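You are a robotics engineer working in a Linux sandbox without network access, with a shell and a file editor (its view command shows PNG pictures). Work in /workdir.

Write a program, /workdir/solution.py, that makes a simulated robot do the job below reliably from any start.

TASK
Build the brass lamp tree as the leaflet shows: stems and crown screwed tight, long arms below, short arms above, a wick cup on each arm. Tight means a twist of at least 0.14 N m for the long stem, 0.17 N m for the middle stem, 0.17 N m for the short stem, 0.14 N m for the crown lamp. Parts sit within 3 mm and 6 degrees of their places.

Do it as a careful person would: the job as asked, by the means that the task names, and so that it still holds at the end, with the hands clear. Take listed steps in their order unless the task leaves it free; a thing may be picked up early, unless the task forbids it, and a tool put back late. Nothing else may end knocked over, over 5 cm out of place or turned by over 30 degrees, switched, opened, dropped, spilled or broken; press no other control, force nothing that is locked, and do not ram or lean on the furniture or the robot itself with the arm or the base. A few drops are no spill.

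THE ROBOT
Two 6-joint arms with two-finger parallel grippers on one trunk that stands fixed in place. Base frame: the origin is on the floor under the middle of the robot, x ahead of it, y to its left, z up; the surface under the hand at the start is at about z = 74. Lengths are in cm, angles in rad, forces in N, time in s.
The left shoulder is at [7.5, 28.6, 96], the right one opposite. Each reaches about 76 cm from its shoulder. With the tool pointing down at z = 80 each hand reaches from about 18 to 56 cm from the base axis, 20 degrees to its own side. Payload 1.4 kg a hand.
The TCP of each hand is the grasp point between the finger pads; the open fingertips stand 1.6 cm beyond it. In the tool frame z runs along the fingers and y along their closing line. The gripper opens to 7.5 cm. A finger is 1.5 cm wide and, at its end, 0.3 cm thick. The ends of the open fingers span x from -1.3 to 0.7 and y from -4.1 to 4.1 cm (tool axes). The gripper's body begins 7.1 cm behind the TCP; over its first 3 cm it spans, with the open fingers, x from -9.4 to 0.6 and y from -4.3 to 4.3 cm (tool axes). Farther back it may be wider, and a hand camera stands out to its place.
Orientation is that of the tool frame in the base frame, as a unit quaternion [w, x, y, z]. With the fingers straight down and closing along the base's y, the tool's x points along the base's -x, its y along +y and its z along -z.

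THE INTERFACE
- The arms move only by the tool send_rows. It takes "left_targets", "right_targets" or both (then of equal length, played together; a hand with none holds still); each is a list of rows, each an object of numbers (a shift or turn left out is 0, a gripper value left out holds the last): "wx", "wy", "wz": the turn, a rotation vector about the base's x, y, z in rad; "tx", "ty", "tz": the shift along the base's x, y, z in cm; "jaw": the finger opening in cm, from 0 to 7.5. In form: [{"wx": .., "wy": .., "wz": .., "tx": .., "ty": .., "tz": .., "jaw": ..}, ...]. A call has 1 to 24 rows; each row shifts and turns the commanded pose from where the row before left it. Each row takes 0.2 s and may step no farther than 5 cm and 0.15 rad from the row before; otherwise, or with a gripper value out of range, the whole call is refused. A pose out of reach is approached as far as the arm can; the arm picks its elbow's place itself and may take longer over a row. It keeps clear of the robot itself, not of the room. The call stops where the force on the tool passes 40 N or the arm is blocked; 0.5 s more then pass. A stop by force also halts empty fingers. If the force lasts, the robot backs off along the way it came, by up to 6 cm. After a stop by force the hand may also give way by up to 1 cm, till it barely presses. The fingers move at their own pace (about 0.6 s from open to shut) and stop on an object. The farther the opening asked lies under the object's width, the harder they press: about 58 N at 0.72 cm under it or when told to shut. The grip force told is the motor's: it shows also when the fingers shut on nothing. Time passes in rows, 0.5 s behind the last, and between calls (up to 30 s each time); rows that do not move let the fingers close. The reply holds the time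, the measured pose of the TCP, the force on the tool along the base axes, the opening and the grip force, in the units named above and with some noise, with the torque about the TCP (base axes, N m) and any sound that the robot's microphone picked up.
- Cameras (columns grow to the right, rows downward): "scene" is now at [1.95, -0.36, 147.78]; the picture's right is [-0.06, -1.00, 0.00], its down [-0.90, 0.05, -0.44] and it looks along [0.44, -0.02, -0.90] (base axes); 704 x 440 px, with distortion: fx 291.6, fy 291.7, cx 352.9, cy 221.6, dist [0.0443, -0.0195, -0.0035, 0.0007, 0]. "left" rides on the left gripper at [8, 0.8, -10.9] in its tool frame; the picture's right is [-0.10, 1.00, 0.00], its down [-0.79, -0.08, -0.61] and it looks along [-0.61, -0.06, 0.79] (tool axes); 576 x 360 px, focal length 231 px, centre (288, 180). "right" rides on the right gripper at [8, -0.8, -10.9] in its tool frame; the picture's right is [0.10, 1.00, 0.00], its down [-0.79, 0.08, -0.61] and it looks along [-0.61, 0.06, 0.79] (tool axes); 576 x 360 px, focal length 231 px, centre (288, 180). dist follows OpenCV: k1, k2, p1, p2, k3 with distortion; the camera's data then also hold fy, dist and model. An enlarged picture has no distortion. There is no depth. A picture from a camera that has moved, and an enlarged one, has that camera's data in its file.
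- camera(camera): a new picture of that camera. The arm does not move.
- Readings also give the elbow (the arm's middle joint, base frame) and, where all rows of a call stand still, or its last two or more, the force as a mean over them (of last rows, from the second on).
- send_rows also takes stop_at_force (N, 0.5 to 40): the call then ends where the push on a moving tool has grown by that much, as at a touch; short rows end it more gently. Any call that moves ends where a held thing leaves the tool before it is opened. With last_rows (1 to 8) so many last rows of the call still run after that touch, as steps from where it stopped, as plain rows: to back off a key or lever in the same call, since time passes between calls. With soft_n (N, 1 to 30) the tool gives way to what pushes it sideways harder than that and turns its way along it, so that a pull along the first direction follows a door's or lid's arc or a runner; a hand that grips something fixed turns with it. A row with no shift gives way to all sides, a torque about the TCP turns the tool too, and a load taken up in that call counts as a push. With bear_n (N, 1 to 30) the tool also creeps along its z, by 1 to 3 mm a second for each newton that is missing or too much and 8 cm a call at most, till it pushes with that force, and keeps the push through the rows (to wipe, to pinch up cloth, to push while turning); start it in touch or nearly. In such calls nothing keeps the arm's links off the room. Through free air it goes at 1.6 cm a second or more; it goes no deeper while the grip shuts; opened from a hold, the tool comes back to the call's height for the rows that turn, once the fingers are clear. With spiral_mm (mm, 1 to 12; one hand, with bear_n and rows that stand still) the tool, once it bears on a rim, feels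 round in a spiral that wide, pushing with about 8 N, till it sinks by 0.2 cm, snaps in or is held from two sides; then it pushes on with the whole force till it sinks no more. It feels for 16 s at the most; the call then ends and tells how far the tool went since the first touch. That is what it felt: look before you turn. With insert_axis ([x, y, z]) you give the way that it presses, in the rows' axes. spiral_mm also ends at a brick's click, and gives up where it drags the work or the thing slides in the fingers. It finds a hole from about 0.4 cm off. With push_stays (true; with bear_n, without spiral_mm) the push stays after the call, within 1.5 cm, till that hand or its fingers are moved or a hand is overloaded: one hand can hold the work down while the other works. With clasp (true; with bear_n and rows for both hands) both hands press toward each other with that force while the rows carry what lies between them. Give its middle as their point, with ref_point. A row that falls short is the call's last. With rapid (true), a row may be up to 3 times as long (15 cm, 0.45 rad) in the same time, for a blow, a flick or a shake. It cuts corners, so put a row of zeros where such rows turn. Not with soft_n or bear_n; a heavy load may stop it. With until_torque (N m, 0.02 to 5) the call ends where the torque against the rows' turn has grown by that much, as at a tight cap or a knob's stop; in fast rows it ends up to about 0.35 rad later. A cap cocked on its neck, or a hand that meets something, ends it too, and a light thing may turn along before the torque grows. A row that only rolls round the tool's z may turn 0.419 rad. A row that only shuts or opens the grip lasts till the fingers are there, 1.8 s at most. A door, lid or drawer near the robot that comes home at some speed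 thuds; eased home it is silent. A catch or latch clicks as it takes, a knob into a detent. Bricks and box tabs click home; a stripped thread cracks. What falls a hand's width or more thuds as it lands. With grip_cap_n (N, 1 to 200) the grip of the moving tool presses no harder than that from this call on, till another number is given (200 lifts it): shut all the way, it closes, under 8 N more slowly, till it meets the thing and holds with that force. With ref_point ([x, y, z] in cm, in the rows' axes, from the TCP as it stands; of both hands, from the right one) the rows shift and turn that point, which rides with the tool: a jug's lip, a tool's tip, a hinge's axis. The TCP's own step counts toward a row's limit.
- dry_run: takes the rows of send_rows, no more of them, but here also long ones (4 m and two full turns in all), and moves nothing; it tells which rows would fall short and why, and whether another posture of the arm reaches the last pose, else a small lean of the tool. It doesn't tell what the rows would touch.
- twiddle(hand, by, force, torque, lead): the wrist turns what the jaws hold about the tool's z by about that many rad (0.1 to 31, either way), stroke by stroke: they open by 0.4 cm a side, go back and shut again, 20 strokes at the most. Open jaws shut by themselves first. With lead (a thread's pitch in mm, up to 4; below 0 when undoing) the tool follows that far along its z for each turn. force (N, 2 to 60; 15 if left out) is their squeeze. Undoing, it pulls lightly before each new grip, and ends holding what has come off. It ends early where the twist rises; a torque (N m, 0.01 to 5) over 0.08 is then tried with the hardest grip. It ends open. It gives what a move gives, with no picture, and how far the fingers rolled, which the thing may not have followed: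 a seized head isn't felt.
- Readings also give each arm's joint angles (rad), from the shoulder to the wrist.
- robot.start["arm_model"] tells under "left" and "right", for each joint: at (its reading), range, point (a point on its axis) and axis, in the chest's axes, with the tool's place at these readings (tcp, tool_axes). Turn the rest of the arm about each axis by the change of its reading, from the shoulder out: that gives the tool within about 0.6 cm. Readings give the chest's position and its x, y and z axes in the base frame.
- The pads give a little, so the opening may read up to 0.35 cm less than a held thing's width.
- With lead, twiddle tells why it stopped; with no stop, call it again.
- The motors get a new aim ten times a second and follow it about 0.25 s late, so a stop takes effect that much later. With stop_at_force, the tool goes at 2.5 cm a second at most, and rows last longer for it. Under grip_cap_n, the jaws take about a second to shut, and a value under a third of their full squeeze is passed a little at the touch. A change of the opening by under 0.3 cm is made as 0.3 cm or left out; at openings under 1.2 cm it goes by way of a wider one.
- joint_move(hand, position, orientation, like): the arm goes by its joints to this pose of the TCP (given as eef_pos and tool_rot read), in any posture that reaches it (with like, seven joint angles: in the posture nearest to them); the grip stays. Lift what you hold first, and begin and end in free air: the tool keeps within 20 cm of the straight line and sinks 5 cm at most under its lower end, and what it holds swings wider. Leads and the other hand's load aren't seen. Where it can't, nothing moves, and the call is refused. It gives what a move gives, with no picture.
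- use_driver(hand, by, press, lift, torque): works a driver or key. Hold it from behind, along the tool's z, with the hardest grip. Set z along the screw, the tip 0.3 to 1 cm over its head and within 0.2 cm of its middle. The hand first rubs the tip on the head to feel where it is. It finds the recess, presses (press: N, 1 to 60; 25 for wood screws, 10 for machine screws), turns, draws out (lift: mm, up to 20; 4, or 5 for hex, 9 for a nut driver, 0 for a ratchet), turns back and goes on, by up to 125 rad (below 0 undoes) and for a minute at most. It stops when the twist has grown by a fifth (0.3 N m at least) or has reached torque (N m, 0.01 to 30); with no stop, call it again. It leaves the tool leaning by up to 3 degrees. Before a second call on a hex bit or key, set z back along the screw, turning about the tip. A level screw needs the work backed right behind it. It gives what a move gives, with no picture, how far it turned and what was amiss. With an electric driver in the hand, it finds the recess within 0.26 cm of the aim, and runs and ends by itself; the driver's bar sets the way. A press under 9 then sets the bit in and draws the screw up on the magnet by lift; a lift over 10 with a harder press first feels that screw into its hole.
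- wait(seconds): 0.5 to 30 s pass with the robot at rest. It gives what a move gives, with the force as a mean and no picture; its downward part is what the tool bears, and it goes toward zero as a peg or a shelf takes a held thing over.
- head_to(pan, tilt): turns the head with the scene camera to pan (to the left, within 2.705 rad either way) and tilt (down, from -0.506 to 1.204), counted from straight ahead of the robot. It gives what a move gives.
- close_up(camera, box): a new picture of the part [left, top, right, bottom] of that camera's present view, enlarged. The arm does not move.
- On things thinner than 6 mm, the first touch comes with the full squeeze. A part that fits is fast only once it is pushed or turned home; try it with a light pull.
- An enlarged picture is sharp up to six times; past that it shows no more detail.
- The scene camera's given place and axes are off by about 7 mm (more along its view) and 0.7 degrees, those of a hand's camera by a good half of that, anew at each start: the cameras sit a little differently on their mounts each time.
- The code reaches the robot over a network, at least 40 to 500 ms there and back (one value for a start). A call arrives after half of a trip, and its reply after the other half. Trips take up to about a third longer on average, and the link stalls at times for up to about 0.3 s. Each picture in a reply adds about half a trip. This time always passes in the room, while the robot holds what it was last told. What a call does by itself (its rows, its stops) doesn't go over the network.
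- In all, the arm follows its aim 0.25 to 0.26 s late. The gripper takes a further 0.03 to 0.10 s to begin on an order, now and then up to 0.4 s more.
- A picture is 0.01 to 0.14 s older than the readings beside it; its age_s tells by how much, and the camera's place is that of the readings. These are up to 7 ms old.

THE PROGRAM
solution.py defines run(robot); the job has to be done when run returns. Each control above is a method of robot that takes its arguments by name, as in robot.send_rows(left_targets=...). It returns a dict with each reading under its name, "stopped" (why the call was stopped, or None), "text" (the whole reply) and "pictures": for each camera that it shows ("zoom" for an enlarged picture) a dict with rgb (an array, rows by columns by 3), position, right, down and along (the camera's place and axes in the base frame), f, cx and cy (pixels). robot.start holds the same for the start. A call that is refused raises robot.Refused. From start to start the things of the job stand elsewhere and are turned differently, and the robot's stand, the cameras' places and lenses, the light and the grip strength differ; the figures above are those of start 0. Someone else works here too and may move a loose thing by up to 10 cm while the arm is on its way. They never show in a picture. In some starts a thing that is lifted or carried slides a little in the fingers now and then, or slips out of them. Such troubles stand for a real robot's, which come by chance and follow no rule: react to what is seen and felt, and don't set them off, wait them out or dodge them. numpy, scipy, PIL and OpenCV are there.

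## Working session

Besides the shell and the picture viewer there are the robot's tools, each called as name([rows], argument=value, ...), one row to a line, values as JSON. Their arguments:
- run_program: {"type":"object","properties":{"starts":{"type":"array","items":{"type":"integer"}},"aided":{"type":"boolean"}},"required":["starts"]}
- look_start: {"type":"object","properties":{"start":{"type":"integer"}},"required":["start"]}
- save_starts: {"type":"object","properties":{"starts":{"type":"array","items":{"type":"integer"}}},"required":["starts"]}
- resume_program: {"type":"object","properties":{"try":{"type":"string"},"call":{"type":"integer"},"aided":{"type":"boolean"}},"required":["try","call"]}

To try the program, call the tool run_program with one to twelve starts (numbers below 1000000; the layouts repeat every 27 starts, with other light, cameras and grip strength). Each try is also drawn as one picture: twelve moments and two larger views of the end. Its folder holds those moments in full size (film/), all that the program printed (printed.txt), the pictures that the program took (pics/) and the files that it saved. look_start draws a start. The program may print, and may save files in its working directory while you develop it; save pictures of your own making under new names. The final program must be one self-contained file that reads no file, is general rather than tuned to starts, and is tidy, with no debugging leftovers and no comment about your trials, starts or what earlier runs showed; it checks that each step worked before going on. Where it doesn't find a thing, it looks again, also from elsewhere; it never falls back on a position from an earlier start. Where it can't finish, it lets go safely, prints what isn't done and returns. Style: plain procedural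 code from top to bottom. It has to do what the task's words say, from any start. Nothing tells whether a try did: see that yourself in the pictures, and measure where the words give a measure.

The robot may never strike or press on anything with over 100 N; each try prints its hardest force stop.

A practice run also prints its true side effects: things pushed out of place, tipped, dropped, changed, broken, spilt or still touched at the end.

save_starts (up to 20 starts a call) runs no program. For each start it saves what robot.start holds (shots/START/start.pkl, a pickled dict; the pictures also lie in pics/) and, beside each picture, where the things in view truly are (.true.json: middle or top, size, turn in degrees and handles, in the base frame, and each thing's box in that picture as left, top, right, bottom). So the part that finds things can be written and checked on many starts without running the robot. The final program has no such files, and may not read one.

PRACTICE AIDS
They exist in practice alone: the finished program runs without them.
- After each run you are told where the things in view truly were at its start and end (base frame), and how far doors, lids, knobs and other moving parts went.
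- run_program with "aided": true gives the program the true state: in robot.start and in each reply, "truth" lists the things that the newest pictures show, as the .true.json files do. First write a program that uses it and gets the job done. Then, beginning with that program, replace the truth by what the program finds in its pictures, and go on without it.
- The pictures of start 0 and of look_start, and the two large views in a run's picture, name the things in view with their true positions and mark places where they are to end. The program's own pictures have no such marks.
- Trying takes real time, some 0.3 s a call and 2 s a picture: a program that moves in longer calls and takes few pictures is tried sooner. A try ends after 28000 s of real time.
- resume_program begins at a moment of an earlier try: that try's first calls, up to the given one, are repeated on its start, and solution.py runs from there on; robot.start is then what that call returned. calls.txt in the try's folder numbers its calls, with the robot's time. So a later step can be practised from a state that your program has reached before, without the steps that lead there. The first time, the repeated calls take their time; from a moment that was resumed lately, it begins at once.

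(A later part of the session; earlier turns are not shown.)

```bash
cd /workdir && cat src/75_setup.py src/80_skills.py src/90_main.py
```

```text
# ---------------------------------------------------------------- getting about

def travel(world, hand, q, jaw=None):
    """Takes an arm to these joint angles round everything in its way; the other arm makes room if need be."""
    jaw = hand["jaw"] if jaw is None else jaw
    if abs(q - hand["q"]).max() < 0.05 and abs(jaw - hand["jaw"]) < 0.3:
        return
    other, widest, path = world["hands"][OTHER[hand["side"]]], max(jaw, hand["jaw"]), None
    if gaps(body_balls(hand, q, widest), [other], 6, floor=0) > 5:
        path = plan_path(world, hand, q, widest)
    if not path and abs(q - PARKED[hand["side"]]).max() > 0:
        travel(world, other, PARKED[other["side"]])
    path = path or plan_path(world, hand, q, widest) or plan_path(world, hand, q, widest)
    check(path, "no free way for the " + hand["side"] + " arm")
    hand["bias"] = hand["bias"] / 2
    follow(hand, path, free=False, before=[jaw] if abs(jaw - hand["jaw"]) > 0.3 else [])


def travel_to(world, hand, T, jaw=None):
    travel(world, hand, joints_for(hand["base"], T), jaw)


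def viewpoint(world, hand, target, distance, steepness, heading=None):
    """Joint angles at which a hand's camera looks at a point from about that far, that steeply and that way."""
    count = 1500
    headings = RANDOM.uniform(0, 2 * np.pi, count)
    farther, steeper, rolls = RANDOM.normal(0, 0.25, (3, count)) * [[0.6], [1], [3]]
    cameras = (shift(*target) @ turn(2, headings - np.pi / 2) @ turn(0, -np.pi / 2 - steepness - steeper)
               @ shift(0, 0, -distance * (1 + abs(farther))) @ turn(2, rolls) @ turn(0, -0.25))
    q = joints_for(hand["base"], cameras @ inverse(hand["camera"]["T"]))
    costs = abs(farther) + abs(steeper) + 0.1 * abs(rolls) + (0 if heading is None else 0.5 * abs(wrap(headings - heading)))
    q = q[np.argsort(costs)]
    q = q[joint_room(hand, q) > 0.06][:100]
    q = q[gaps(body_balls(hand, q, WIDE_OPEN), obstacles(world), 4) > 3] if len(q) else q
    check(len(q), "the " + hand["side"] + " camera can't get a view")
    return q[0]


def calibrate(world, view):
    """Lets each hand's camera look at the table from several sides, to learn the errors of the arms and cameras."""
    things = np.array([middle(thing) for thing in world["boards"] + world["loose"]])
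    sightings = {side: [] for side in SIDE}
    for side, hand in world["hands"].items():
        for roll, out, across, height in ((0, 36, 20, 96), (1.2, 42, 26, 88), (0, 48, 2, 88), (-1.2, 34, 8, 90), (0, 30, 34, 88),
                                          (0.6, 38, 12, 92), (-0.6, 40, 20, 90), (0, 34, 0, 94)):
            at = np.array([out, across * SIDE[side], height])
            target = things[np.argsort(norm(things - at - [8, 0, 0]))[:5]].mean(0)
            T = shift(*at) @ turn(2, roll * SIDE[side]) @ turn(1, np.pi)
            lean = rotvec(swing((T @ hand["camera"]["T"])[:3, 2], target - (T @ hand["camera"]["T"])[:3, 3]))
            q = joints_for(hand["base"], nudged(T, np.r_[0, 0, 0, 0.5 * lean - [0, 0.01 * (out - 25), 0]]))
            if len(sightings[side]) < 5 and joint_room(hand, q) > 0.03:
                travel(world, hand, q)
                sightings[side] += filter(None, [sighting(world, hand)])
                learn_errors(hand, [(t["read"], t["T"], t["covariance"]) for t in sightings[side]])
        travel(world, hand, PARKED[side])
        check(len(sightings[side]) >= 2, "the " + side + " camera does not see the parts")
    adjust_all(world, view, sightings["left"] + sightings["right"])
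    for side, hand in world["hands"].items():
        learn_errors(hand, [(t["read"], t["T"], t["covariance"]) for t in sightings[side]])


def make_world(robot):
    """Parks the arms, and gets to know the table and the robot's own errors."""
    world = {"robot": robot, "hands": {side: make_hand(robot, side) for side in SIDE},
             "boards": [], "loose": [], "tree": [], "fixtures": []}
    for side, hand in world["hands"].items():
        follow(hand, [PARKED[side]], free=False, before=[WIDE_OPEN])
        find_mount(world, hand)
    robot.head_to(pan=0, tilt=1.0)
    lens = robot.camera(camera="scene")["pictures"]["scene"]
    axes = Rotation.from_matrix(np.c_[lens["right"], lens["down"], lens["along"]]).as_matrix()
    world["scene"] = {"T": pose(axes, lens["position"]), "name": "scene", "lens": lens}
    view = first_survey(world)
    note_table(world, view)
    calibrate(world, view)
    note_table(world, view)
    return world


# ---------------------------------------------------------------- handling things

FULL_GRIP, CROWN_GRIP = 200, 20


def reparent(frame, parent):
    frame.update(T=placed(frame) if parent is None else inverse(placed(parent)) @ placed(frame), parent=parent)


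def pick(world, plan):
    """Grips a loose thing as planned and lifts it."""
    hand, thing, grasp, name = plan["hand"], plan["thing"], plan["grasp"], "the " + plan["thing"]["kind"]
    say('PICK', name, hand['side'], middle(thing).round(1), 'up %.2f w %.2f lean %.0f cost %.2f' % (thing['T'][2, 2], plan['width'], np.degrees(np.arccos(-(thing['T'] @ grasp)[2, 2])), plan['cost']))  # DEV
    reset_base(hand)
    travel_to(world, hand, thing["T"] @ grasp @ shift(0, 0, -STAND_OFF), opening_for(plan["width"]))
    check(look_at(world, hand, thing), name + " is not where it was")
    home_in(hand, thing["T"] @ grasp @ shift(0, 0, -2.5), within=(0.3, 0.3, 0.8), turned_within=0.03)
    check(look_at(world, hand, thing), name + " is not before the fingers")
    glide(hand, thing["T"] @ grasp @ shift(0, 0, -0.15))
    home_in(hand, thing["T"] @ grasp, within=(0.13, 0.2, 0.15), turned_within=0.02)
    set_jaws(hand, 0, grip_cap_n=FULL_GRIP)
    say('  jaw', hand['jaw'])  # DEV
    check(abs(hand["jaw"] + 0.05 - plan["width"]) < 0.25, "the fingers missed " + name)
    world["loose"] = without(world["loose"], thing)
    thing.update(T=inverse(grasp), parent=hand)
    hand["held"] = thing
    above = moved(hand["T"], 3.5 * UP)
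    glide(hand, above)
    home_in(hand, above, within=(2, 2, 1), turned_within=0.1)
    check(look_at(world, hand, thing), name + " slipped")


def let_go(hand):
    """Opens the fingers and draws them back. Returns the thing that they held."""
    thing, hand["held"] = hand["held"], None
    reparent(thing, None)
    set_jaws(hand, opening_for(hand["jaw"]))
    glide(hand, hand["T"] @ shift(0, 0, -STAND_OFF))
    return thing


def set_down(world, hand, goal):
    """Stands the held thing on the table in that pose."""
    thing = hand["held"]
    say('SET DOWN', goal[:3, 3].round(1), 'up %.2f' % goal[2, 2])  # DEV
    travel_to(world, hand, moved(goal, 2.5 * UP) @ inverse(thing["T"]))
    check(look_at(world, hand, thing), "the " + thing["kind"] + " slipped")
    T = goal @ inverse(thing["T"])
    glide(hand, moved(T, 0.7 * UP))
    home_in(hand, moved(T, 0.5 * UP), within=(0.5, 0.5, 0.3))
    glide(hand, moved(hand["T"], (T[2, 3] - hand["T"][2, 3] - 0.4) * UP), free=False, carrying=False)
    world["loose"].append(let_go(hand))
    thing["T"] = moved(thing["T"], (TABLE - points_of(thing)[:, 2].min()) * UP)
    check(look_at(world, hand, thing), "the " + thing["kind"] + " did not stay as it was set down")


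def fetch(world, things, parts):
    """Gets one of the things into the builder's hand by a grasp that suits one of the parts, and returns that part.

    If need be, it is set down on the way, by either hand.
    """
    builder, kind = world["builder"], parts[0]["kind"]
    turns = turn(2, np.linspace(0, 2 * np.pi, 1 if kind in ARM_REACH else SLOTS.get(kind, 24), endpoint=False))
    goals = np.vstack([placed(part["parent"]) @ part["seat"] @ turns for part in parts])
    grasps, widths, costs = (np.repeat(a, len(parts), 0) for a in grasps_for(make_thing(kind, np.eye(4))))
    costs = work_costs(builder, RANDOM.choice(goals, len(grasps)) @ grasps, widths, world["tree"], costs, 1000)
    check(np.isfinite(costs).any(), "no grasp suits the place of the " + kind)
    ready = [a[np.isfinite(costs)] for a in (grasps, widths, costs)]
    for _ in range(4):
        plan = direct = cheapest(plan_carry(world, builder, thing, goals) for thing in things)
        if direct["cost"] > costs.min() + 1.2:
            plan = cheapest([direct] + [plan_move(world, thing, *ready) for thing in things])
        check(plan["cost"] < np.inf, "no grasp reaches the " + kind)
        pick(world, plan)
        if plan is direct:
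            part = parts[plan["choice"] // len(turns)]
            part["seat"] = part["seat"] @ turns[plan["choice"] % len(turns)]
            return part
        set_down(world, plan["hand"], plan["goal"])
        things = [plan["thing"]]
    check(False, "the " + kind + " does not come to hand")


def insert(world, hand, part):
    """Lowers the held thing onto the seat of a part, or onto the start of its thread."""
    thing, kind = hand["held"], part["kind"]
    rise = TAB if kind in ARM_REACH else STUD + HUB_HEIGHT * (kind in SLOTS)
    tip = shift(0, 0, -TAB * (kind in ARM_REACH))
    depth = 0.4 if kind in TWISTS else rise

    def mouth():
        return placed(part["parent"]) @ part["seat"] @ shift(0, 0, rise) @ tip

    def tool_at(x, y, z):
        return mouth() @ shift(x, y, z) @ inverse(thing["T"] @ tip)

    def tip_place():
        return (inverse(mouth()) @ placed(thing) @ tip)[:3, 3]

    def by_shoulder(q, up):
        return q + [0, up / jacobian_at(hand["base"], q, (thing["T"] @ tip)[:3, 3])[2, 1], 0, 0, 0, 0]

    def tell(text): say(' ', text, (10 * tip_place()).round(1), (1e3 * difference(placed(thing) @ tip, mouth())[3:]).round(0), brief(hand))  # DEV
    say('INSERT', kind, 'lean %.0f' % np.degrees(np.arccos(-tool_at(0, 0, 0)[2, 2])))  # DEV
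    travel_to(world, hand, tool_at(0, 0, 1.8))
    check(watch(world, hand, thing, GRIP_PLAY, part), "the " + kind + " slipped")
    for aside in 0.08 * np.array([(0, 0), (0, 0), (0, 1), (0, -1), (1, 0), (-1, 0)]):
        for k in range(3):
            over = forward(hand["base"], by_shoulder(joints_for(hand["base"], tool_at(*aside, 0)), 0.35))
            if k and norm(((over - hand["T"]) @ thing["T"] @ tip)[:2, 3]) < 0.06:
                break
            home_in(hand, over, (thing["T"] @ tip)[:3, 3], (0.04, 0.04, 0.15))
            if k < 2:
                check(watch(world, hand, thing, GRIP_PLAY, part), "the " + kind + " slipped")
        tell('over')  # DEV
        follow(hand, [by_shoulder(hand["q"], -0.7 - tip_place()[2])], 0.06, free=False)
        tell('down')  # DEV
        if tip_place()[2] < -0.25:
            break
        follow(hand, [by_shoulder(hand["q"], 0.6)], 0.2, free=False)
    check(tip_place()[2] < -0.25, "the " + kind + " does not go in")
    for push in (0.4, 1.2, 2.4):
        glide(hand, tool_at(0, 0, -depth - push), 0.15, free=False, carrying=False)
        tell('pushed')  # DEV
        if tip_place()[2] < 0.1 - depth:
            break


def mount(world, part):
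    """Puts the thing in the builder's hand in as a part of the tree, and sees that it sits there."""
    hand, kind = world["builder"], part["kind"]
    travel(world, world["hands"][OTHER[hand["side"]]], world["lookout"], WIDE_OPEN)
    insert(world, hand, part)
    part["T"] = inverse(placed(part["parent"])) @ let_go(hand)["T"]
    world["tree"].append(part)
    seen = watch(world, hand, part, ((0.1, 0.1, 0.3), 0.05), part)
    off = inverse(part["seat"]) @ part["T"]
    say('PLACED', kind, seen, (10 * off[:3, 3]).round(1), (1e3 * rotvec(off[:3, :3])).round(0))  # DEV


def screw_down(world, part):
    """Turns a part home, stroke by stroke, until two strokes in a row meet more than the twist asked for."""
    hand, kind = world["builder"], part["kind"]
    width, grip = (5.6, CROWN_GRIP) if kind == "crown" else (2.16, FULL_GRIP)
    wide = min(width + 2.5, WIDE_OPEN)
    travel_to(world, hand, plan_stroke(hand, part)[0] @ shift(0, 0, -3), wide)
    check(watch(world, hand, part, ((0.1, 0.1, 0.3), 0.05), part), "the " + kind + " is not on its thread")
    stroke, twists = plan_stroke(hand, part), []
    home_in(hand, stroke[0] @ shift(0, 0, -2), within=(0.4, 0.4, 1), turned_within=0.03)
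    glide(hand, stroke[0])
    for k in range(14):
        sunk = min(0.09 * k, 0.5) + np.linspace(0, 0.2, len(stroke))
        q = joints_for(hand["base"], moved(stroke, -sunk[:, None] * UP))
        follow(hand, list(q[:0:-4][::-1]), 1.5, free=False, before=[0], grip_cap_n=grip)
        check(abs(hand["jaw"] - width) < 0.4, "the fingers missed the " + kind)
        twists.append(hand["reply"][hand["side"] + "_wrist_torque"][2])
        say('  stroke', k, '%.1f' % (len(q) * .05), brief(hand), lagof(hand), true_of(world, middle(part), ('foot', 'stem', 'hub', 'crown')) if k > 3 else '')  # DEV
        if len(twists) > 2 and min(twists[-2:]) > min(twists) + TWISTS[kind]:
            break
        follow(hand, list(q[:-1:6][::-1]), 2.3, free=False, before=[wide])
    set_jaws(hand, wide)
    glide(hand, hand["T"] @ shift(0, 0, -3))
    part["T"] = part["seat"]
    seen = watch(world, hand, part, ((0.03, 0.03, 0.3), 0.01), part)
    off = inverse(part["seat"]) @ part["T"]
    say('SCREWED', kind, seen, (10 * off[:3, 3]).round(1), (1e3 * rotvec(off[:3, :3])).round(0), np.round(twists, 2))  # DEV


# ---------------------------------------------------------------- building the tree

ELBOW_ROOM = 13


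def choose_site(world):
    """Settles which hand builds the tree and where: near its shoulder, with few parts in the way or out of its reach."""
    spots = free_spots(world, world["boards"] + world["fixtures"], 6.8)[:, :2]
    parts = np.array([middle(thing)[:2] for thing in world["loose"] if thing["kind"] != "foot"])
    crowding = np.clip((ELBOW_ROOM + 1 - cdist(spots, parts)), 0, 1).sum(1) + 0.03 * abs(spots[:, 1])
    costs = np.array([crowding + ((norm(spots - base[:2, 3]) - 31) / 4.5) ** 4 + np.sum(norm(parts - base[:2, 3]) > 60)
                      for base in SHOULDERS.values()])
    side, best = np.unravel_index(np.argmin(costs), costs.shape)
    world.update(builder=list(world["hands"].values())[side], site=spots[best])
    helper = world["hands"][OTHER[world["builder"]["side"]]]
    x, y = world["site"] - (38, 20 * SIDE[helper["side"]])
    world["lookout"] = viewpoint(world, helper, (*world["site"], TABLE + 14), max(np.hypot(x, y), 40), 0.3, np.arctan2(y, x))
    say('SITE', world['builder']['side'], world['site'].round(1), 'D %.1f crowd %.1f cost %.1f' % (norm(world['site'] - world['builder']['base'][:2, 3]), crowding[best], costs.min()), (forward(helper['base'], world['lookout']) @ helper['camera']['T'])[:3, 3].round(0))  # DEV


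def move_aside(world, thing):
    grasps, widths, costs = grasps_for(make_thing(thing["kind"], np.eye(4)))
    plan = plan_move(world, thing, grasps, widths, costs + 1 + grasps[:, 2, 2])
    check(plan["cost"] < np.inf, "no grasp reaches the " + thing["kind"])
    pick(world, plan)
    set_down(world, plan["hand"], plan["goal"])


def stand_foot(world, foot, part):
    """Clears the site and stands the foot there."""
    for thing in without(world["loose"], foot):
        if norm(middle(thing)[:2] - world["site"]) < ELBOW_ROOM:
            move_aside(world, thing)
    goals = shift(*world["site"], TABLE) @ turn(2, np.arange(24) * np.pi / 12)
    plan = cheapest(plan_carry(world, hand, foot, goals) for hand in world["hands"].values())
    check(plan["cost"] < np.inf, "no grasp reaches the foot")
    pick(world, plan)
    set_down(world, plan["hand"], plan["goal"])
    part["T"] = shift(*foot["T"][:2, 3], TABLE)
    world.update(loose=without(world["loose"], foot), tree=[part])


def turn_seat(world, hub):
    """Turns the lower hub's slots half away from the builder, and one of the upper hub's midway between two of them."""
    x, y, _ = apply(inverse(placed(hub["parent"])), world["builder"]["base"][:3, 3])
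    if hub["kind"] == "three-slot hub":
        x, y, _ = (inverse(placed(hub["parent"])) @ placed(world["tree"][2]))[:3, 0]
    hub["T"] = hub["seat"] = shift(*hub["seat"][:3, 3]) @ turn(2, np.arctan2(y, x) + np.pi / 4)


def add_part(world):
    """Does the next step of the leaflet. An arm may go into any free slot of its hub."""
    due = [part for part in world["parts"] if not part["done"]]
    part, kind = due[0], due[0]["kind"]
    things = sorted((thing for thing in world["loose"] if thing["kind"] == kind),
                    key=lambda thing: norm(middle(thing)[:2] - world["site"]) + 100 * thing["troubles"])
    if kind == "foot":
        stand_foot(world, things[0], part)
    else:
        if kind in SLOTS:
            turn_seat(world, part)
        part = fetch(world, things, [p for p in due if p["kind"] == kind]) if kind in ARM_REACH else fetch(world, things[:1], [part])
        mount(world, part)
    if kind in TWISTS:
        screw_down(world, part)
    part["done"] = True
```

```bash
cd /workdir && cat src/40_fit.py src/50_find.py
```

```text
# ---------------------------------------------------------------- fitting shapes to the edges in pictures
# A frame is a dict with its pose "T" in its "parent" frame (or the room) and perhaps a "shape".
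# A view is a picture with its pinhole figures and the frame of its camera.

def placed(frame):
    return frame["T"] if frame.get("parent") is None else placed(frame["parent"]) @ frame["T"]


def lineage(frame):
    return [] if frame is None else [frame] + lineage(frame.get("parent"))


def without(frames, frame):
    return [f for f in frames if f is not frame]


def middle(frame):
    return apply(placed(frame), frame["shape"]["middle"])


def make_view(picture, camera):
    return {"rgb": picture["rgb"], "f": picture["f"], "centre": np.array([picture["cx"], picture["cy"]]) - 0.5,
            "camera": camera, "levels": {}}


def project(view, points):
    """Pixels and depths of points of the room."""
    local = apply(inverse(placed(view["camera"])), points)
    depth = np.maximum(local[..., 2], 0.1)
    return view["f"] * local[..., :2] / depth[..., None] + view["centre"], depth


def in_picture(view, pixels, border=2):
    return np.all((pixels > border) & (pixels < np.array(view["rgb"].shape[1::-1]) - 1 - border), -1)


def paint(canvas, view, frame, value, corner=(0, 0)):
    """Fills the silhouette of a frame's shape on a canvas that begins at that corner of the view."""
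    relative = inverse(placed(view["camera"])) @ placed(frame)
    for solid in frame["shape"]["solids"]:
        local = apply(relative, solid["slices"])
        pixels = view["f"] * local[..., :2] / np.maximum(local[..., 2:], 0.5) + view["centre"] - corner
        for outline in np.round(pixels * 8).astype(np.int32):
            cv2.fillPoly(canvas, [cv2.convexHull(outline) if "at" in solid else outline], value, shift=3)
    for x, y, z, radius in carry_balls(relative, frame["shape"].get("balls", np.zeros((0, 4)))):
        if z > radius + 2:
            centre = view["f"] * np.array([x, y]) / z + view["centre"] - corner
            cv2.circle(canvas, centre.astype(int).tolist(), int(view["f"] * (1.2 * radius + 0.1) / z), value, -1)
    return canvas


def hidden_from(eye, points, frames, margin=0.08):
    hidden = np.zeros(len(points), bool)
    if not len(points):
        return hidden
    centre = points.mean(0)
    reach, sight = norm(points - centre).max(), unit(eye - centre)
    for frame in frames:
        offset = middle(frame) - centre
        if norm(offset - sight * max(offset @ sight, 0)) < reach + frame["shape"]["radius"]:
            back = inverse(placed(frame))
            hidden[~hidden] = hidden_by(frame["shape"], apply(back, points[~hidden]), apply(back, eye), margin)
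    return hidden


def visible_edges(view, frame, others, most=420):
    """The contour of a frame's shape, as far as the view shows it."""
    T, eye = placed(frame), placed(view["camera"])[:3, 3]
    local_eye = apply(inverse(T), eye)
    points, tangents, outward = contour(frame["shape"], local_eye)
    room = apply(T, points)
    across_sight = norm(np.cross(tangents, unit(local_eye - points))) > 0.3
    keep = np.flatnonzero(in_picture(view, project(view, room)[0]) & across_sight)
    keep = keep[::1 + len(keep) // (2 * most)]
    keep = keep[~hidden_by(frame["shape"], points[keep], local_eye, -0.025)]
    keep = keep[~hidden_from(eye, room[keep], [o for o in others if o is not frame])]
    return points[keep], tangents[keep], outward[keep]


def edge_geometry(view, frame, edges):
    """Room points, pixels and picture normals of edges, and how a shift in the room moves them."""
    T, camera = placed(frame), placed(view["camera"])
    relative = inverse(camera) @ T
    local = apply(relative, edges[0])
    plane = np.cross(local, edges[1] @ relative[:3, :3].T)
    plane[np.sum(plane * (edges[2] @ relative[:3, :3].T), 1) < 0] *= -1
    plane /= norm(plane[:, :2])[:, None] + 1e-12
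    scale = view["f"] / np.maximum(local[:, 2:], 0.1)
    return apply(T, edges[0]), scale * local[:, :2] + view["centre"], plane[:, :2], scale * plane @ camera[:3, :3].T


def against_background(view, frame, edges, pixels, normals, others):
    """Which edges have something other than brass behind them."""
    cell = 0.07 * view["f"] / project(view, middle(frame))[1]
    beyond = pixels / cell + 2 * normals
    corner = beyond.min(0) - 1
    canvas = np.zeros((beyond.max(0) - corner + 2).astype(int)[::-1], np.uint8)
    coarse = dict(view, f=view["f"] / cell, centre=view["centre"] / cell)
    for thing in [frame] + [o for o in others if o is not frame and norm(middle(o) - middle(frame)) < 12]:
        if thing.get("kind") in KIT:
            paint(canvas, coarse, thing, 1, corner)
    column, line = np.round(beyond - corner).astype(int).T
    return (norm(edges[2]) > 0) & (canvas[line, column] == 0) & (frame.get("kind") in KIT)


def colours_at(view, pixels, step):
    """Colours at pixels (rows by columns by 2), from a copy of the picture as coarse as step."""
    level = int(np.clip(np.log2(max(step, 1)) + 0.4, 0, 4))
    levels = view["levels"]
    for k in range(level + 1):
        if k not in levels:
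            levels[k] = cv2.pyrDown(levels[k - 1]) if k else cv2.GaussianBlur(view["rgb"], (0, 0), 0.6)
    where = (pixels / 2 ** level).astype(np.float32)
    return cv2.remap(levels[level], where, None, cv2.INTER_LINEAR, borderMode=cv2.BORDER_REPLICATE).astype(np.float32)


def yellowness(rgb):
    """About 0.7 on brass, 0.35 on wood and 0 on the table, the leaflet and the robot."""
    warm = (rgb[..., 0] + rgb[..., 1]) / 2
    return (warm - rgb[..., 2]) / (warm + 6)


def contrast(a, b):
    change = a - b
    grey = (change[..., 0] + change[..., 1] + change[..., 2]) / 3
    brightness = (a[..., 1] + b[..., 1]) / 2
    return np.sqrt((grey ** 2 + 1.5 * norm(change - grey[..., None]) ** 2) * 100 / (brightness + 20))


def edge_strength(inner, outer, beyond, along, is_rim):
    """0 to 1: how much colours look like the sides of an edge; a rim is yellow within, but not beyond."""
    strength = np.maximum(contrast(inner, outer) - 0.8 * along - 1.5, 0)
    fall = np.clip((yellowness(inner) - yellowness(outer)) / 0.2 + 0.4, 0, 1)
    plain = np.clip((0.55 - yellowness(beyond)) / 0.15, 0, 1)
    return strength / (strength + 8) * np.where(is_rim, 0.2 + 0.8 * fall * plain, np.float32(0.75))


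def edge_candidates(view, pixels, normals, is_rim, spread):
    """Offsets along each normal at which the picture has an edge, and those edges' strengths."""
    step = max(1.0, spread / 2.5)
    offsets = np.arange(-9, 10) * step
    line = pixels[:, None] + offsets[:, None] * normals[:, None]
    sideways = (normals[:, ::-1] * [step, -step])[:, None]
    one, two = colours_at(view, line + sideways, step), colours_at(view, line - sideways, step)
    colour = (one + two + colours_at(view, line, step)) / 3
    slope = norm(colour[:, 2:] - colour[:, :-2])
    before, here, after = slope[:, :-2], slope[:, 1:-1], slope[:, 2:]
    along = contrast(one, two)[:, 2:-2]
    strength = edge_strength(colour[:, 1:-3], colour[:, 3:-1], colour[:, 4:], along, is_rim[:, None])
    strength *= (here >= before) & (here > after)
    fine = np.clip(0.5 * (after - before) / np.maximum(2 * here - before - after, 1e-6), -0.5, 0.5)
    best = np.argsort(-strength, 1)[:, :4]
    return np.take_along_axis(offsets[2:-2] + fine * step, best, 1), np.take_along_axis(strength, best, 1)


def belief(frame, shift_sigma, turn_sigma):
    """A frame set free for fitting, with how far it may lie from its present pose (parent's axes)."""
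    return frame, frame["T"].copy(), np.diag(1 / np.r_[np.ones(3) * shift_sigma, np.ones(3) * turn_sigma] ** 2)


def fit(pairs, beliefs, others=(), spreads=(0.2, 0.1, 0.05, 0.02)):
    """Moves the freed frames until the shapes lie on the pictures' edges.

    pairs are (view, frame); spreads are the search widths in cm, pass by pass. Returns for each pair the
    share of its visible contour that met an edge and the number of its points, and the poses' covariance.
    """
    index = {id(frame): 6 * k for k, (frame, _, _) in enumerate(beliefs)}
    size = 6 * len(beliefs)
    for spread in spreads:
        terms = []
        for k, (view, frame) in enumerate(pairs):
            edges = visible_edges(view, frame, others)
            if len(edges[0]) >= 6:
                _, pixels, normals, gain = edge_geometry(view, frame, edges)
                width = max(0.8, spread * np.median(norm(gain)))
                is_rim = against_background(view, frame, edges, pixels, normals, others)
                terms.append((k, edges, pixels, width, *edge_candidates(view, pixels, normals, is_rim, width)))
        shares, counts = np.zeros(len(pairs)), np.zeros(len(pairs))
        for narrowing in (1.0, 0.8, 0.6):
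            hessian, gradient = np.zeros((size, size)), np.zeros(size)
            for frame, expected, information in beliefs:
                part = slice(index[id(frame)], index[id(frame)] + 6)
                hessian[part, part] += information
                gradient[part] += information @ difference(expected, frame["T"])
            for k, edges, first_pixels, width, offsets, strengths in terms:
                view, frame = pairs[k]
                points, pixels, normals, gain = edge_geometry(view, frame, edges)
                errors = offsets - np.sum((pixels - first_pixels) * normals, 1)[:, None]
                odds = strengths ** 2 * np.exp(-0.5 * (errors / max(width * narrowing, 0.7)) ** 2)
                total = odds.sum(1)
                trust = total / (total + 0.03)
                shares[k], counts[k] = trust.mean(), len(trust)
                error = (odds * errors).sum(1) / (total + 1e-9)
                scale = np.median(norm(gain))
                weight = trust / max(width * 0.7, 1.0, 0.035 * scale) ** 2 / max(1, len(trust) / 120)
                blocks, columns = [], []
                moving, watching = lineage(frame), lineage(view["camera"])
                for sign, chain, shared in ((1, moving, watching), (-1, watching, moving)):
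                    for link in chain:
                        if id(link) in index and not any(link is s for s in shared):
                            axes = np.eye(3) if link.get("parent") is None else placed(link["parent"])[:3, :3]
                            lever = np.cross(points - placed(link)[:3, 3], gain)
                            blocks += [sign * gain @ axes, sign * lever @ axes]
                            columns += range(index[id(link)], index[id(link)] + 6)
                if blocks:
                    J = np.hstack(blocks)
                    rim = weight * (norm(edges[2]) > 0)  # a silhouette may look a little too wide all round
                    weighted = J.T * weight - np.outer(J.T @ rim, rim) / (rim.sum() + (0.02 * scale) ** -2)
                    hessian[np.ix_(columns, columns)] += weighted @ J
                    gradient[columns] += weighted @ error
            step = np.linalg.solve(hessian, gradient)
            for frame, _, _ in beliefs:
                frame["T"] = nudged(frame["T"], step[index[id(frame)]:][:6])
    return shares, counts, np.linalg.inv(hessian)


def likely_shifts(view, frames, others, reach, count=2):
    """Shifts in the room, across the line of sight and within reach, that bring the frames onto edges."""
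    found = [(frame, visible_edges(view, frame, others, 150)) for frame in frames]
    found = [(frame, edges, *edge_geometry(view, frame, edges)) for frame, edges in found if len(edges[0]) >= 6]
    if not found:
        return [np.zeros(3)]
    points, pixels, normals = (np.vstack([f[k] for f in found]) for k in (2, 3, 4))
    is_rim = np.concatenate([against_background(view, *f[:2], *f[3:5], others) for f in found])
    scale = view["f"] / np.median(project(view, points)[1])
    step = max(1.0, scale * max(0.07, reach / 22))
    span = int(reach * scale / step) + 1
    corner = pixels.min(0) - (span + 2) * step
    cells = np.round((pixels - corner) / step).astype(int)
    grid = corner + step * np.dstack(np.meshgrid(*(np.arange(n + span + 3) for n in cells.max(0))))
    sector = np.round(np.arctan2(normals[:, 1], normals[:, 0]) / (np.pi / 6)).astype(int) % 12
    around = [colours_at(view, grid + step * np.array([np.cos(a), np.sin(a)]), step) for a in np.arange(12) * np.pi / 6]
    score = np.zeros((2 * span + 1, 2 * span + 1), np.float32)
    for k in np.unique(sector):
        along = contrast(around[(k + 3) % 12], around[k - 3])
        both = edge_strength(around[k - 6], around[k], around[k], along, np.array([False, True])[:, None, None])
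        for (u, v), rim in zip(cells[sector == k], is_rim[sector == k]):
            score += both[int(rim), v - span:v + span + 1, u - span:u + span + 1]
    score = cv2.GaussianBlur(score, (0, 0), 0.7)
    peaks = np.argwhere((score == cv2.dilate(score, np.ones((5, 5)))) & (score >= 0.75 * score.max()))
    peaks = sorted(peaks, key=lambda p: -score[p[0], p[1]])[:count]
    return [placed(view["camera"])[:3, :2] @ (p[::-1] - span) * step / scale for p in peaks]


# ---------------------------------------------------------------- finding things in a picture of the table

def stitched(pictures):
    """One picture from enlarged ones that were all taken from the same place."""
    f = pictures[0]["f"]
    spans = [(np.array([[0, 0], p["rgb"].shape[1::-1]]) - [p["cx"], p["cy"]]) * f / p["f"] for p in pictures]
    corner = np.floor(np.min(spans, (0, 1)))
    rgb = np.zeros((*np.ceil(np.max(spans, (0, 1)) - corner).astype(int)[::-1], 3), np.uint8)
    for p, span in zip(pictures, spans):
        (left, top), (right, bottom) = (span - corner + [[2], [-1]]).astype(int)
        grid = np.dstack(np.meshgrid(np.arange(left, right), np.arange(top, bottom))) + corner + 0.5
        where = grid * p["f"] / f + [p["cx"] - 0.5, p["cy"] - 0.5]
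        rgb[top:bottom, left:right] = cv2.remap(p["rgb"], where.astype(np.float32), None, cv2.INTER_CUBIC)
    return {"rgb": rgb, "f": f, "cx": -corner[0], "cy": -corner[1]}


def on_level(view, pixels, height):
    """Where the lines of sight through pixels meet a level plane."""
    camera = placed(view["camera"])
    rays = np.insert((np.asarray(pixels, float) - view["centre"]) / view["f"], 2, 1, -1) @ camera[:3, :3].T
    return camera[:3, 3] + rays * (height - camera[2, 3]) / np.minimum(rays[..., 2:], -0.02)


def shrunk(view, factor):
    rgb = cv2.resize(view["rgb"], None, fx=1 / factor, fy=1 / factor, interpolation=cv2.INTER_AREA)
    return dict(view, rgb=rgb, f=view["f"] / factor, centre=(view["centre"] + 0.5) / factor - 0.5, levels={})


def materials(rgb):
    """Masks of what looks like brass, wood, the green table and paper."""
    rgb = rgb.astype(np.float32)
    red, green, blue = rgb[..., 0], rgb[..., 1], rgb[..., 2]
    yellow = yellowness(rgb)
    brass = (yellow + np.maximum(green - 185, 0) / 150 + 0.2 * (green > 0.95 * red) > 0.54) & (yellow > 0.2)
    brass |= (red > 243) & (green > 238)
    wood = ~brass & (yellow > 0.17) & (red > green) & (green > 45)
    cloth = ~brass & (green > 1.1 * red) & (green > blue)
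    paper = (blue > 150) & (abs(yellow) < 0.17)
    return [mask.astype(np.uint8) for mask in (brass, wood, cloth, paper)]


def blobs(mask, least):
    """The pixels (column, row) of each patch of at least so many, the largest first."""
    _, labels, stats, _ = cv2.connectedComponentsWithStats(mask)
    order = [k for k in np.argsort(-stats[:, 4]) if k and stats[k, 4] >= least]
    return [np.argwhere(labels[y:y + h, x:x + w].T == k) + [x, y] for k in order for x, y, w, h in [stats[k, :4]]]


def opened(mask, size):
    return cv2.morphologyEx(mask, cv2.MORPH_OPEN, np.ones((size, size), np.uint8))


def floor_under(points, boards):
    """The height of the table or of a board under each point."""
    floor = np.full(points.shape[:-1], TABLE)
    for board in boards:
        x, y, _ = np.moveaxis(apply(inverse(board["T"]), points), -1, 0)
        half_x, half_y, top = board["shape"]["box"][1]
        height = np.where((x > half_x - RAIL + 0.1) & (board["kind"] == "rack"), top, BOARD)
        floor = np.where((abs(x) < half_x - 0.1) & (abs(y) < half_y - 0.1), TABLE + height, floor)
    return floor


def settle(view, thing, boards):
    """Slides a thing along the line of sight until it rests on the table or a board."""
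    sight = placed(view["camera"])[:3, 3] - middle(thing)
    points = apply(thing["T"], skin(thing["shape"]))
    lifts = (TABLE - points[:, 2].min() + np.arange(0, 3.3, 0.05))[:, None] * sight / sight[2]
    tried = points + lifts[:, None]
    clear = np.mean(tried[..., 2] < floor_under(tried, boards) - 0.06, 1) < 0.01
    thing["T"] = moved(thing["T"], lifts[np.argmax(clear)])


def near_board(point, boards, reach):
    return any(shape_distance(b["shape"], apply(inverse(b["T"]), point)) < reach for b in boards)


def find_boards(view, small, wood):
    boards = []
    for pixels in blobs(opened(wood, 5), 1500)[:4]:
        (x, y), size, angle = cv2.minAreaRect(on_level(small, pixels[::3], TABLE + 1.2)[:, :2].astype(np.float32))
        kind = "rack" if max(size) > 22 else "peg board"
        if 11 < max(size) < 36 and min(size) > 3.5 and all(b["kind"] != kind for b in boards):
            yaw = wrap(np.radians(angle) + (np.pi / 2 if size[0] > size[1] else 0), np.pi)
            tries = []
            for extra in (-0.04, 0, 0.04, np.pi):
                board = make_thing(kind, shift(x, y, TABLE) @ turn(2, yaw + extra))
                board["T"] = moved(board["T"], likely_shifts(view, [board], [], 3.0)[0])
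                settle(view, board, [])
                shares, _, _ = fit([(view, board)], [belief(board, [1, 1, 0.001], [1e-4, 1e-4, 0.1])],
                                   spreads=(0.3, 0.2, 0.1, 0.06))
                tries.append((shares[0], board))
            share, board = max(tries, key=lambda t: t[0])
            boards += [board] * bool(share > 0.3)
    return boards


def attitudes(kind, leaning):
    """Rests and rotations in which to look for a kind: lying on the table, or propped up anyhow."""
    rests = RESTS[kind]
    if leaning and "arm" in kind:
        rests = [(roll, pitch) for roll in (0, 30, -30, 60, -60, 90, -90, 120, -120) for pitch in (-18, 2, 22)]
    elif leaning:
        rests = [(0, pitch) for pitch in ((55, 70, 82, 95, 108, 122) if "stem" in kind else (12, 28, 50, 85))]
    found = []
    for rest, (roll, pitch) in enumerate(np.radians(rests)):
        yaws = [0] if pitch == 0 and "arm" not in kind else np.arange(24) * np.pi / 12
        found += [(rest, turn(2, yaw) @ turn(1, pitch) @ turn(0, roll)) for yaw in yaws]
    return found


def best_cover(small, evidence, pixels, kind, R):
    """How well a kind, turned by R, can cover the patch of those pixels, and the thing that does so."""
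    shape, centre = SHAPES[kind], on_level(small, pixels.mean(0), TABLE + 1.2)
    scale = small["f"] / project(small, centre)[1]
    half = int(shape["radius"] * scale * 1.2) + 2
    corner = np.round(pixels.mean(0)).astype(int) - half
    thing = make_thing(kind, moved(R, centre - apply(R, shape["middle"])))
    stamp = paint(np.zeros((2 * half, 2 * half), np.uint8), small, thing, 1, corner)
    x, y, w, h = cv2.boundingRect(stamp)
    start = np.minimum(pixels.min(0), pixels.max(0) - [w, h]) - 4
    size = np.maximum(pixels.max(0), pixels.min(0) + [w, h]) + 5 - start
    window = cv2.getRectSubPix(evidence, size.tolist(), (start + (size - 1) / 2).tolist())
    scores = cv2.matchTemplate(window, stamp[y:y + h, x:x + w].astype(np.float32), cv2.TM_CCORR)
    _, score, _, best = cv2.minMaxLoc(scores)
    slide = placed(small["camera"])[:3, :2] @ (start + best - corner - [x, y]) / scale
    return score / len(pixels), dict(thing, T=moved(thing["T"], slide))


def silhouette_guesses(small, evidence, pixels, kinds, leaning):
    """A few different things whose silhouettes cover the patch well."""
    soft, rough, hopeless = cv2.GaussianBlur(evidence, (0, 0), 1.0), [], set()
    for kind in kinds:
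        for rest, R in attitudes(kind, leaning):
            if kind not in hopeless:
                score = best_cover(small, soft, pixels, kind, R)[0]
                rough.append((score, (kind, rest), R))
                hopeless |= {kind} if score < -3.5 else set()
    rough = sorted(rough, key=lambda g: -g[0])[:150]
    varied = [g for k, g in enumerate(rough) if sum(better[1] == g[1] for better in rough[:k]) < 2][:14]
    guesses = [max((best_cover(small, evidence, pixels, kind, turn(2, yaw) @ R) for yaw in (-0.09, 0, 0.09)),
                   key=lambda g: g[0]) for _, (kind, _), R in varied]
    guesses.sort(key=lambda g: oddness(g[1]) - g[0])
    return [thing for score, thing in guesses[:6] if score > guesses[0][0] - 0.2]


def oddness(thing):
    """A small handicap for a thing that has fallen over."""
    return 0.07 * (thing["T"][2, 2] < (-0.6 if "arm" in thing["kind"] or "stem" in thing["kind"] else 0.9))


def overlap(small, evidence, thing, pixels):
    """1 where a thing's silhouette is just the patch of those pixels, less where either stands out."""
    corner = np.round(project(small, middle(thing))[0]).astype(int) - 110
    stamp = paint(np.zeros((221, 221), np.uint8), small, thing, 1, corner)
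    window = cv2.getRectSubPix(evidence, (221, 221), (corner + 110.0).tolist())
    local = np.clip(pixels - corner, 0, 220)
    covered = cv2.dilate(stamp, None)[local[:, 1], local[:, 0]].sum()
    bare = -np.minimum(window, 0)[cv2.erode(stamp, None) > 0].sum()
    return covered / len(pixels), bare / max(stamp.sum(), 1)


def turn_to_slots(views, hub, others):
    """Turns a hub about its axis until its slots lie on the dark places of its face."""
    angles = np.arange(120) * np.pi / 60
    period = 120 // SLOTS[hub["kind"]]
    darkness = np.zeros(120)
    for view in views:
        eye = placed(view["camera"])[:3, 3]
        face = HUB_HEIGHT * (apply(inverse(placed(hub)), eye)[2] > 0)
        ring = apply(placed(hub) @ turn(2, angles), [(SLOT_RADIUS + d, 0, face) for d in (-0.2, 0, 0.2)])
        pixels = project(view, ring)[0]
        covered = hidden_from(eye, ring.reshape(-1, 3), [o for o in others if o is not hub]).reshape(120, 3)
        seen = in_picture(view, pixels) & ~covered
        if seen.sum() > 30:
            red = colours_at(view, pixels, 1)[..., 0]
            darkness += np.sum(seen * np.clip(0.55 - red / (np.percentile(red[seen], 70) + 1), -0.15, 0.3), 1)
    folded = darkness.reshape(-1, period).sum(0)
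    best = np.argmax(sum(np.roll(folded, k) * (5 - abs(k)) for k in range(-4, 5)))
    hub["T"] = hub["T"] @ turn(2, wrap(angles[best], angles[period]))


def identify(view, small, evidence, pixels, kinds, boards, others):
    """The thing that a patch of brass shows, or None."""
    best = (0, {"quality": 0})
    by_board = near_board(on_level(small, pixels.mean(0), TABLE + 1.2), boards, 5)
    for leaning in (False, True)[:1 + by_board]:
        for thing in silhouette_guesses(small, evidence, pixels, kinds, leaning):
            settle(view, thing, boards)
            tilt = 0.25 if leaning else 0.02 if "arm" in thing["kind"] or thing["T"][2, 2] < 0.9 else 0.002
            for spreads in ((0.25, 0.15, 0.1), (0.07, 0.04)):
                if "hub" in thing["kind"]:
                    turn_to_slots([view], thing, others)
                shares, _, _ = fit([(view, thing)], [belief(thing, [1, 1, tilt * 4], [tilt, tilt, 0.3])], others, spreads)
                settle(view, thing, boards)
            covered, bare = overlap(small, evidence, thing, pixels)
            thing["quality"] = 0.6 * shares[0] + 0.4 * covered - 2 * bare - 0.02 * leaning - oddness(thing)
            best = max(best, (thing["quality"] + 0.5 * covered, thing), key=lambda b: b[0])
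        if best[1]["quality"] > 0.84:
            break
    return best[1] if best[1]["quality"] > 0.52 else None


def brass_evidence(small, region, boards):
    """1 where the view shows a part, -1 where it shows none, about 0 where the rail could hide one."""
    brass, wood, _, _ = materials(small["rgb"])
    wooden, rail = np.zeros_like(brass), np.zeros_like(brass)
    for board in boards:
        paint(wooden, small, board, 1)
        if board["kind"] == "rack":
            paint(rail, small, dict(board, shape=RAIL_SHAPE), 1)
    pale = wood & cv2.dilate(brass, None, iterations=4) | (small["rgb"][..., 0] > 200) & region
    brass |= pale & (1 - cv2.dilate(wooden, None, iterations=2))
    _, labels, stats, _ = cv2.connectedComponentsWithStats(1 - brass, connectivity=4)
    return np.where(brass | (stats[labels, 4] < 110), 1, np.where(rail, -0.15, -1)).astype(np.float32)


def find_parts(view, small, region, kinds, boards, known):
    """Things of those kinds in a region of the small view, apart from the known frames."""
    evidence = brass_evidence(small, region, boards)
    found, covers, given_up = [], list(known), np.zeros_like(region)
    for _ in range(45):
        if covers:
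            taken = np.zeros_like(region)
            for frame in covers:
                paint(taken, small, frame, 1)
            evidence[cv2.dilate(taken, None, iterations=2) > 0] = 0
        patches = blobs(((evidence > 0) & (region > 0) & (given_up == 0)).astype(np.uint8), 45)
        if not patches:
            break
        thing = identify(view, small, evidence, patches[0], kinds, boards, boards + known + found)
        covers = [thing] if thing else []
        found += covers
        if not thing:
            given_up[patches[0][:, 1], patches[0][:, 0]] = 1
    return found


def find_table(small, cloth, paper):
    """The table's outline in the room, the ends of the leaflet's lower edge, and the free top's mask."""
    green = 1 - opened(1 - opened(cloth, 7), 25)
    outline = cv2.convexHull(blobs(green, 1)[0].astype(np.int32))
    region = cv2.erode(cv2.fillPoly(np.zeros_like(cloth), [outline], 1), None, iterations=3)
    leaflet = None
    for pixels in blobs(opened(paper, 3) & region, 1500)[:1]:
        sheet = cv2.convexHull(pixels.astype(np.int32))
        cv2.fillPoly(region, [sheet], 0)
        corners = on_level(small, cv2.approxPolyDP(sheet, 4, True)[:, 0], TABLE)
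        sides = np.stack([corners, np.roll(corners, -1, 0)], 1)
        leaflet = min(sides, key=lambda s: s[:, 0].mean() - 2 * min(abs(s[0, 1] - s[1, 1]), 20))
    return on_level(small, outline[:, 0], TABLE)[:, :2].astype(np.float32), leaflet, region
```

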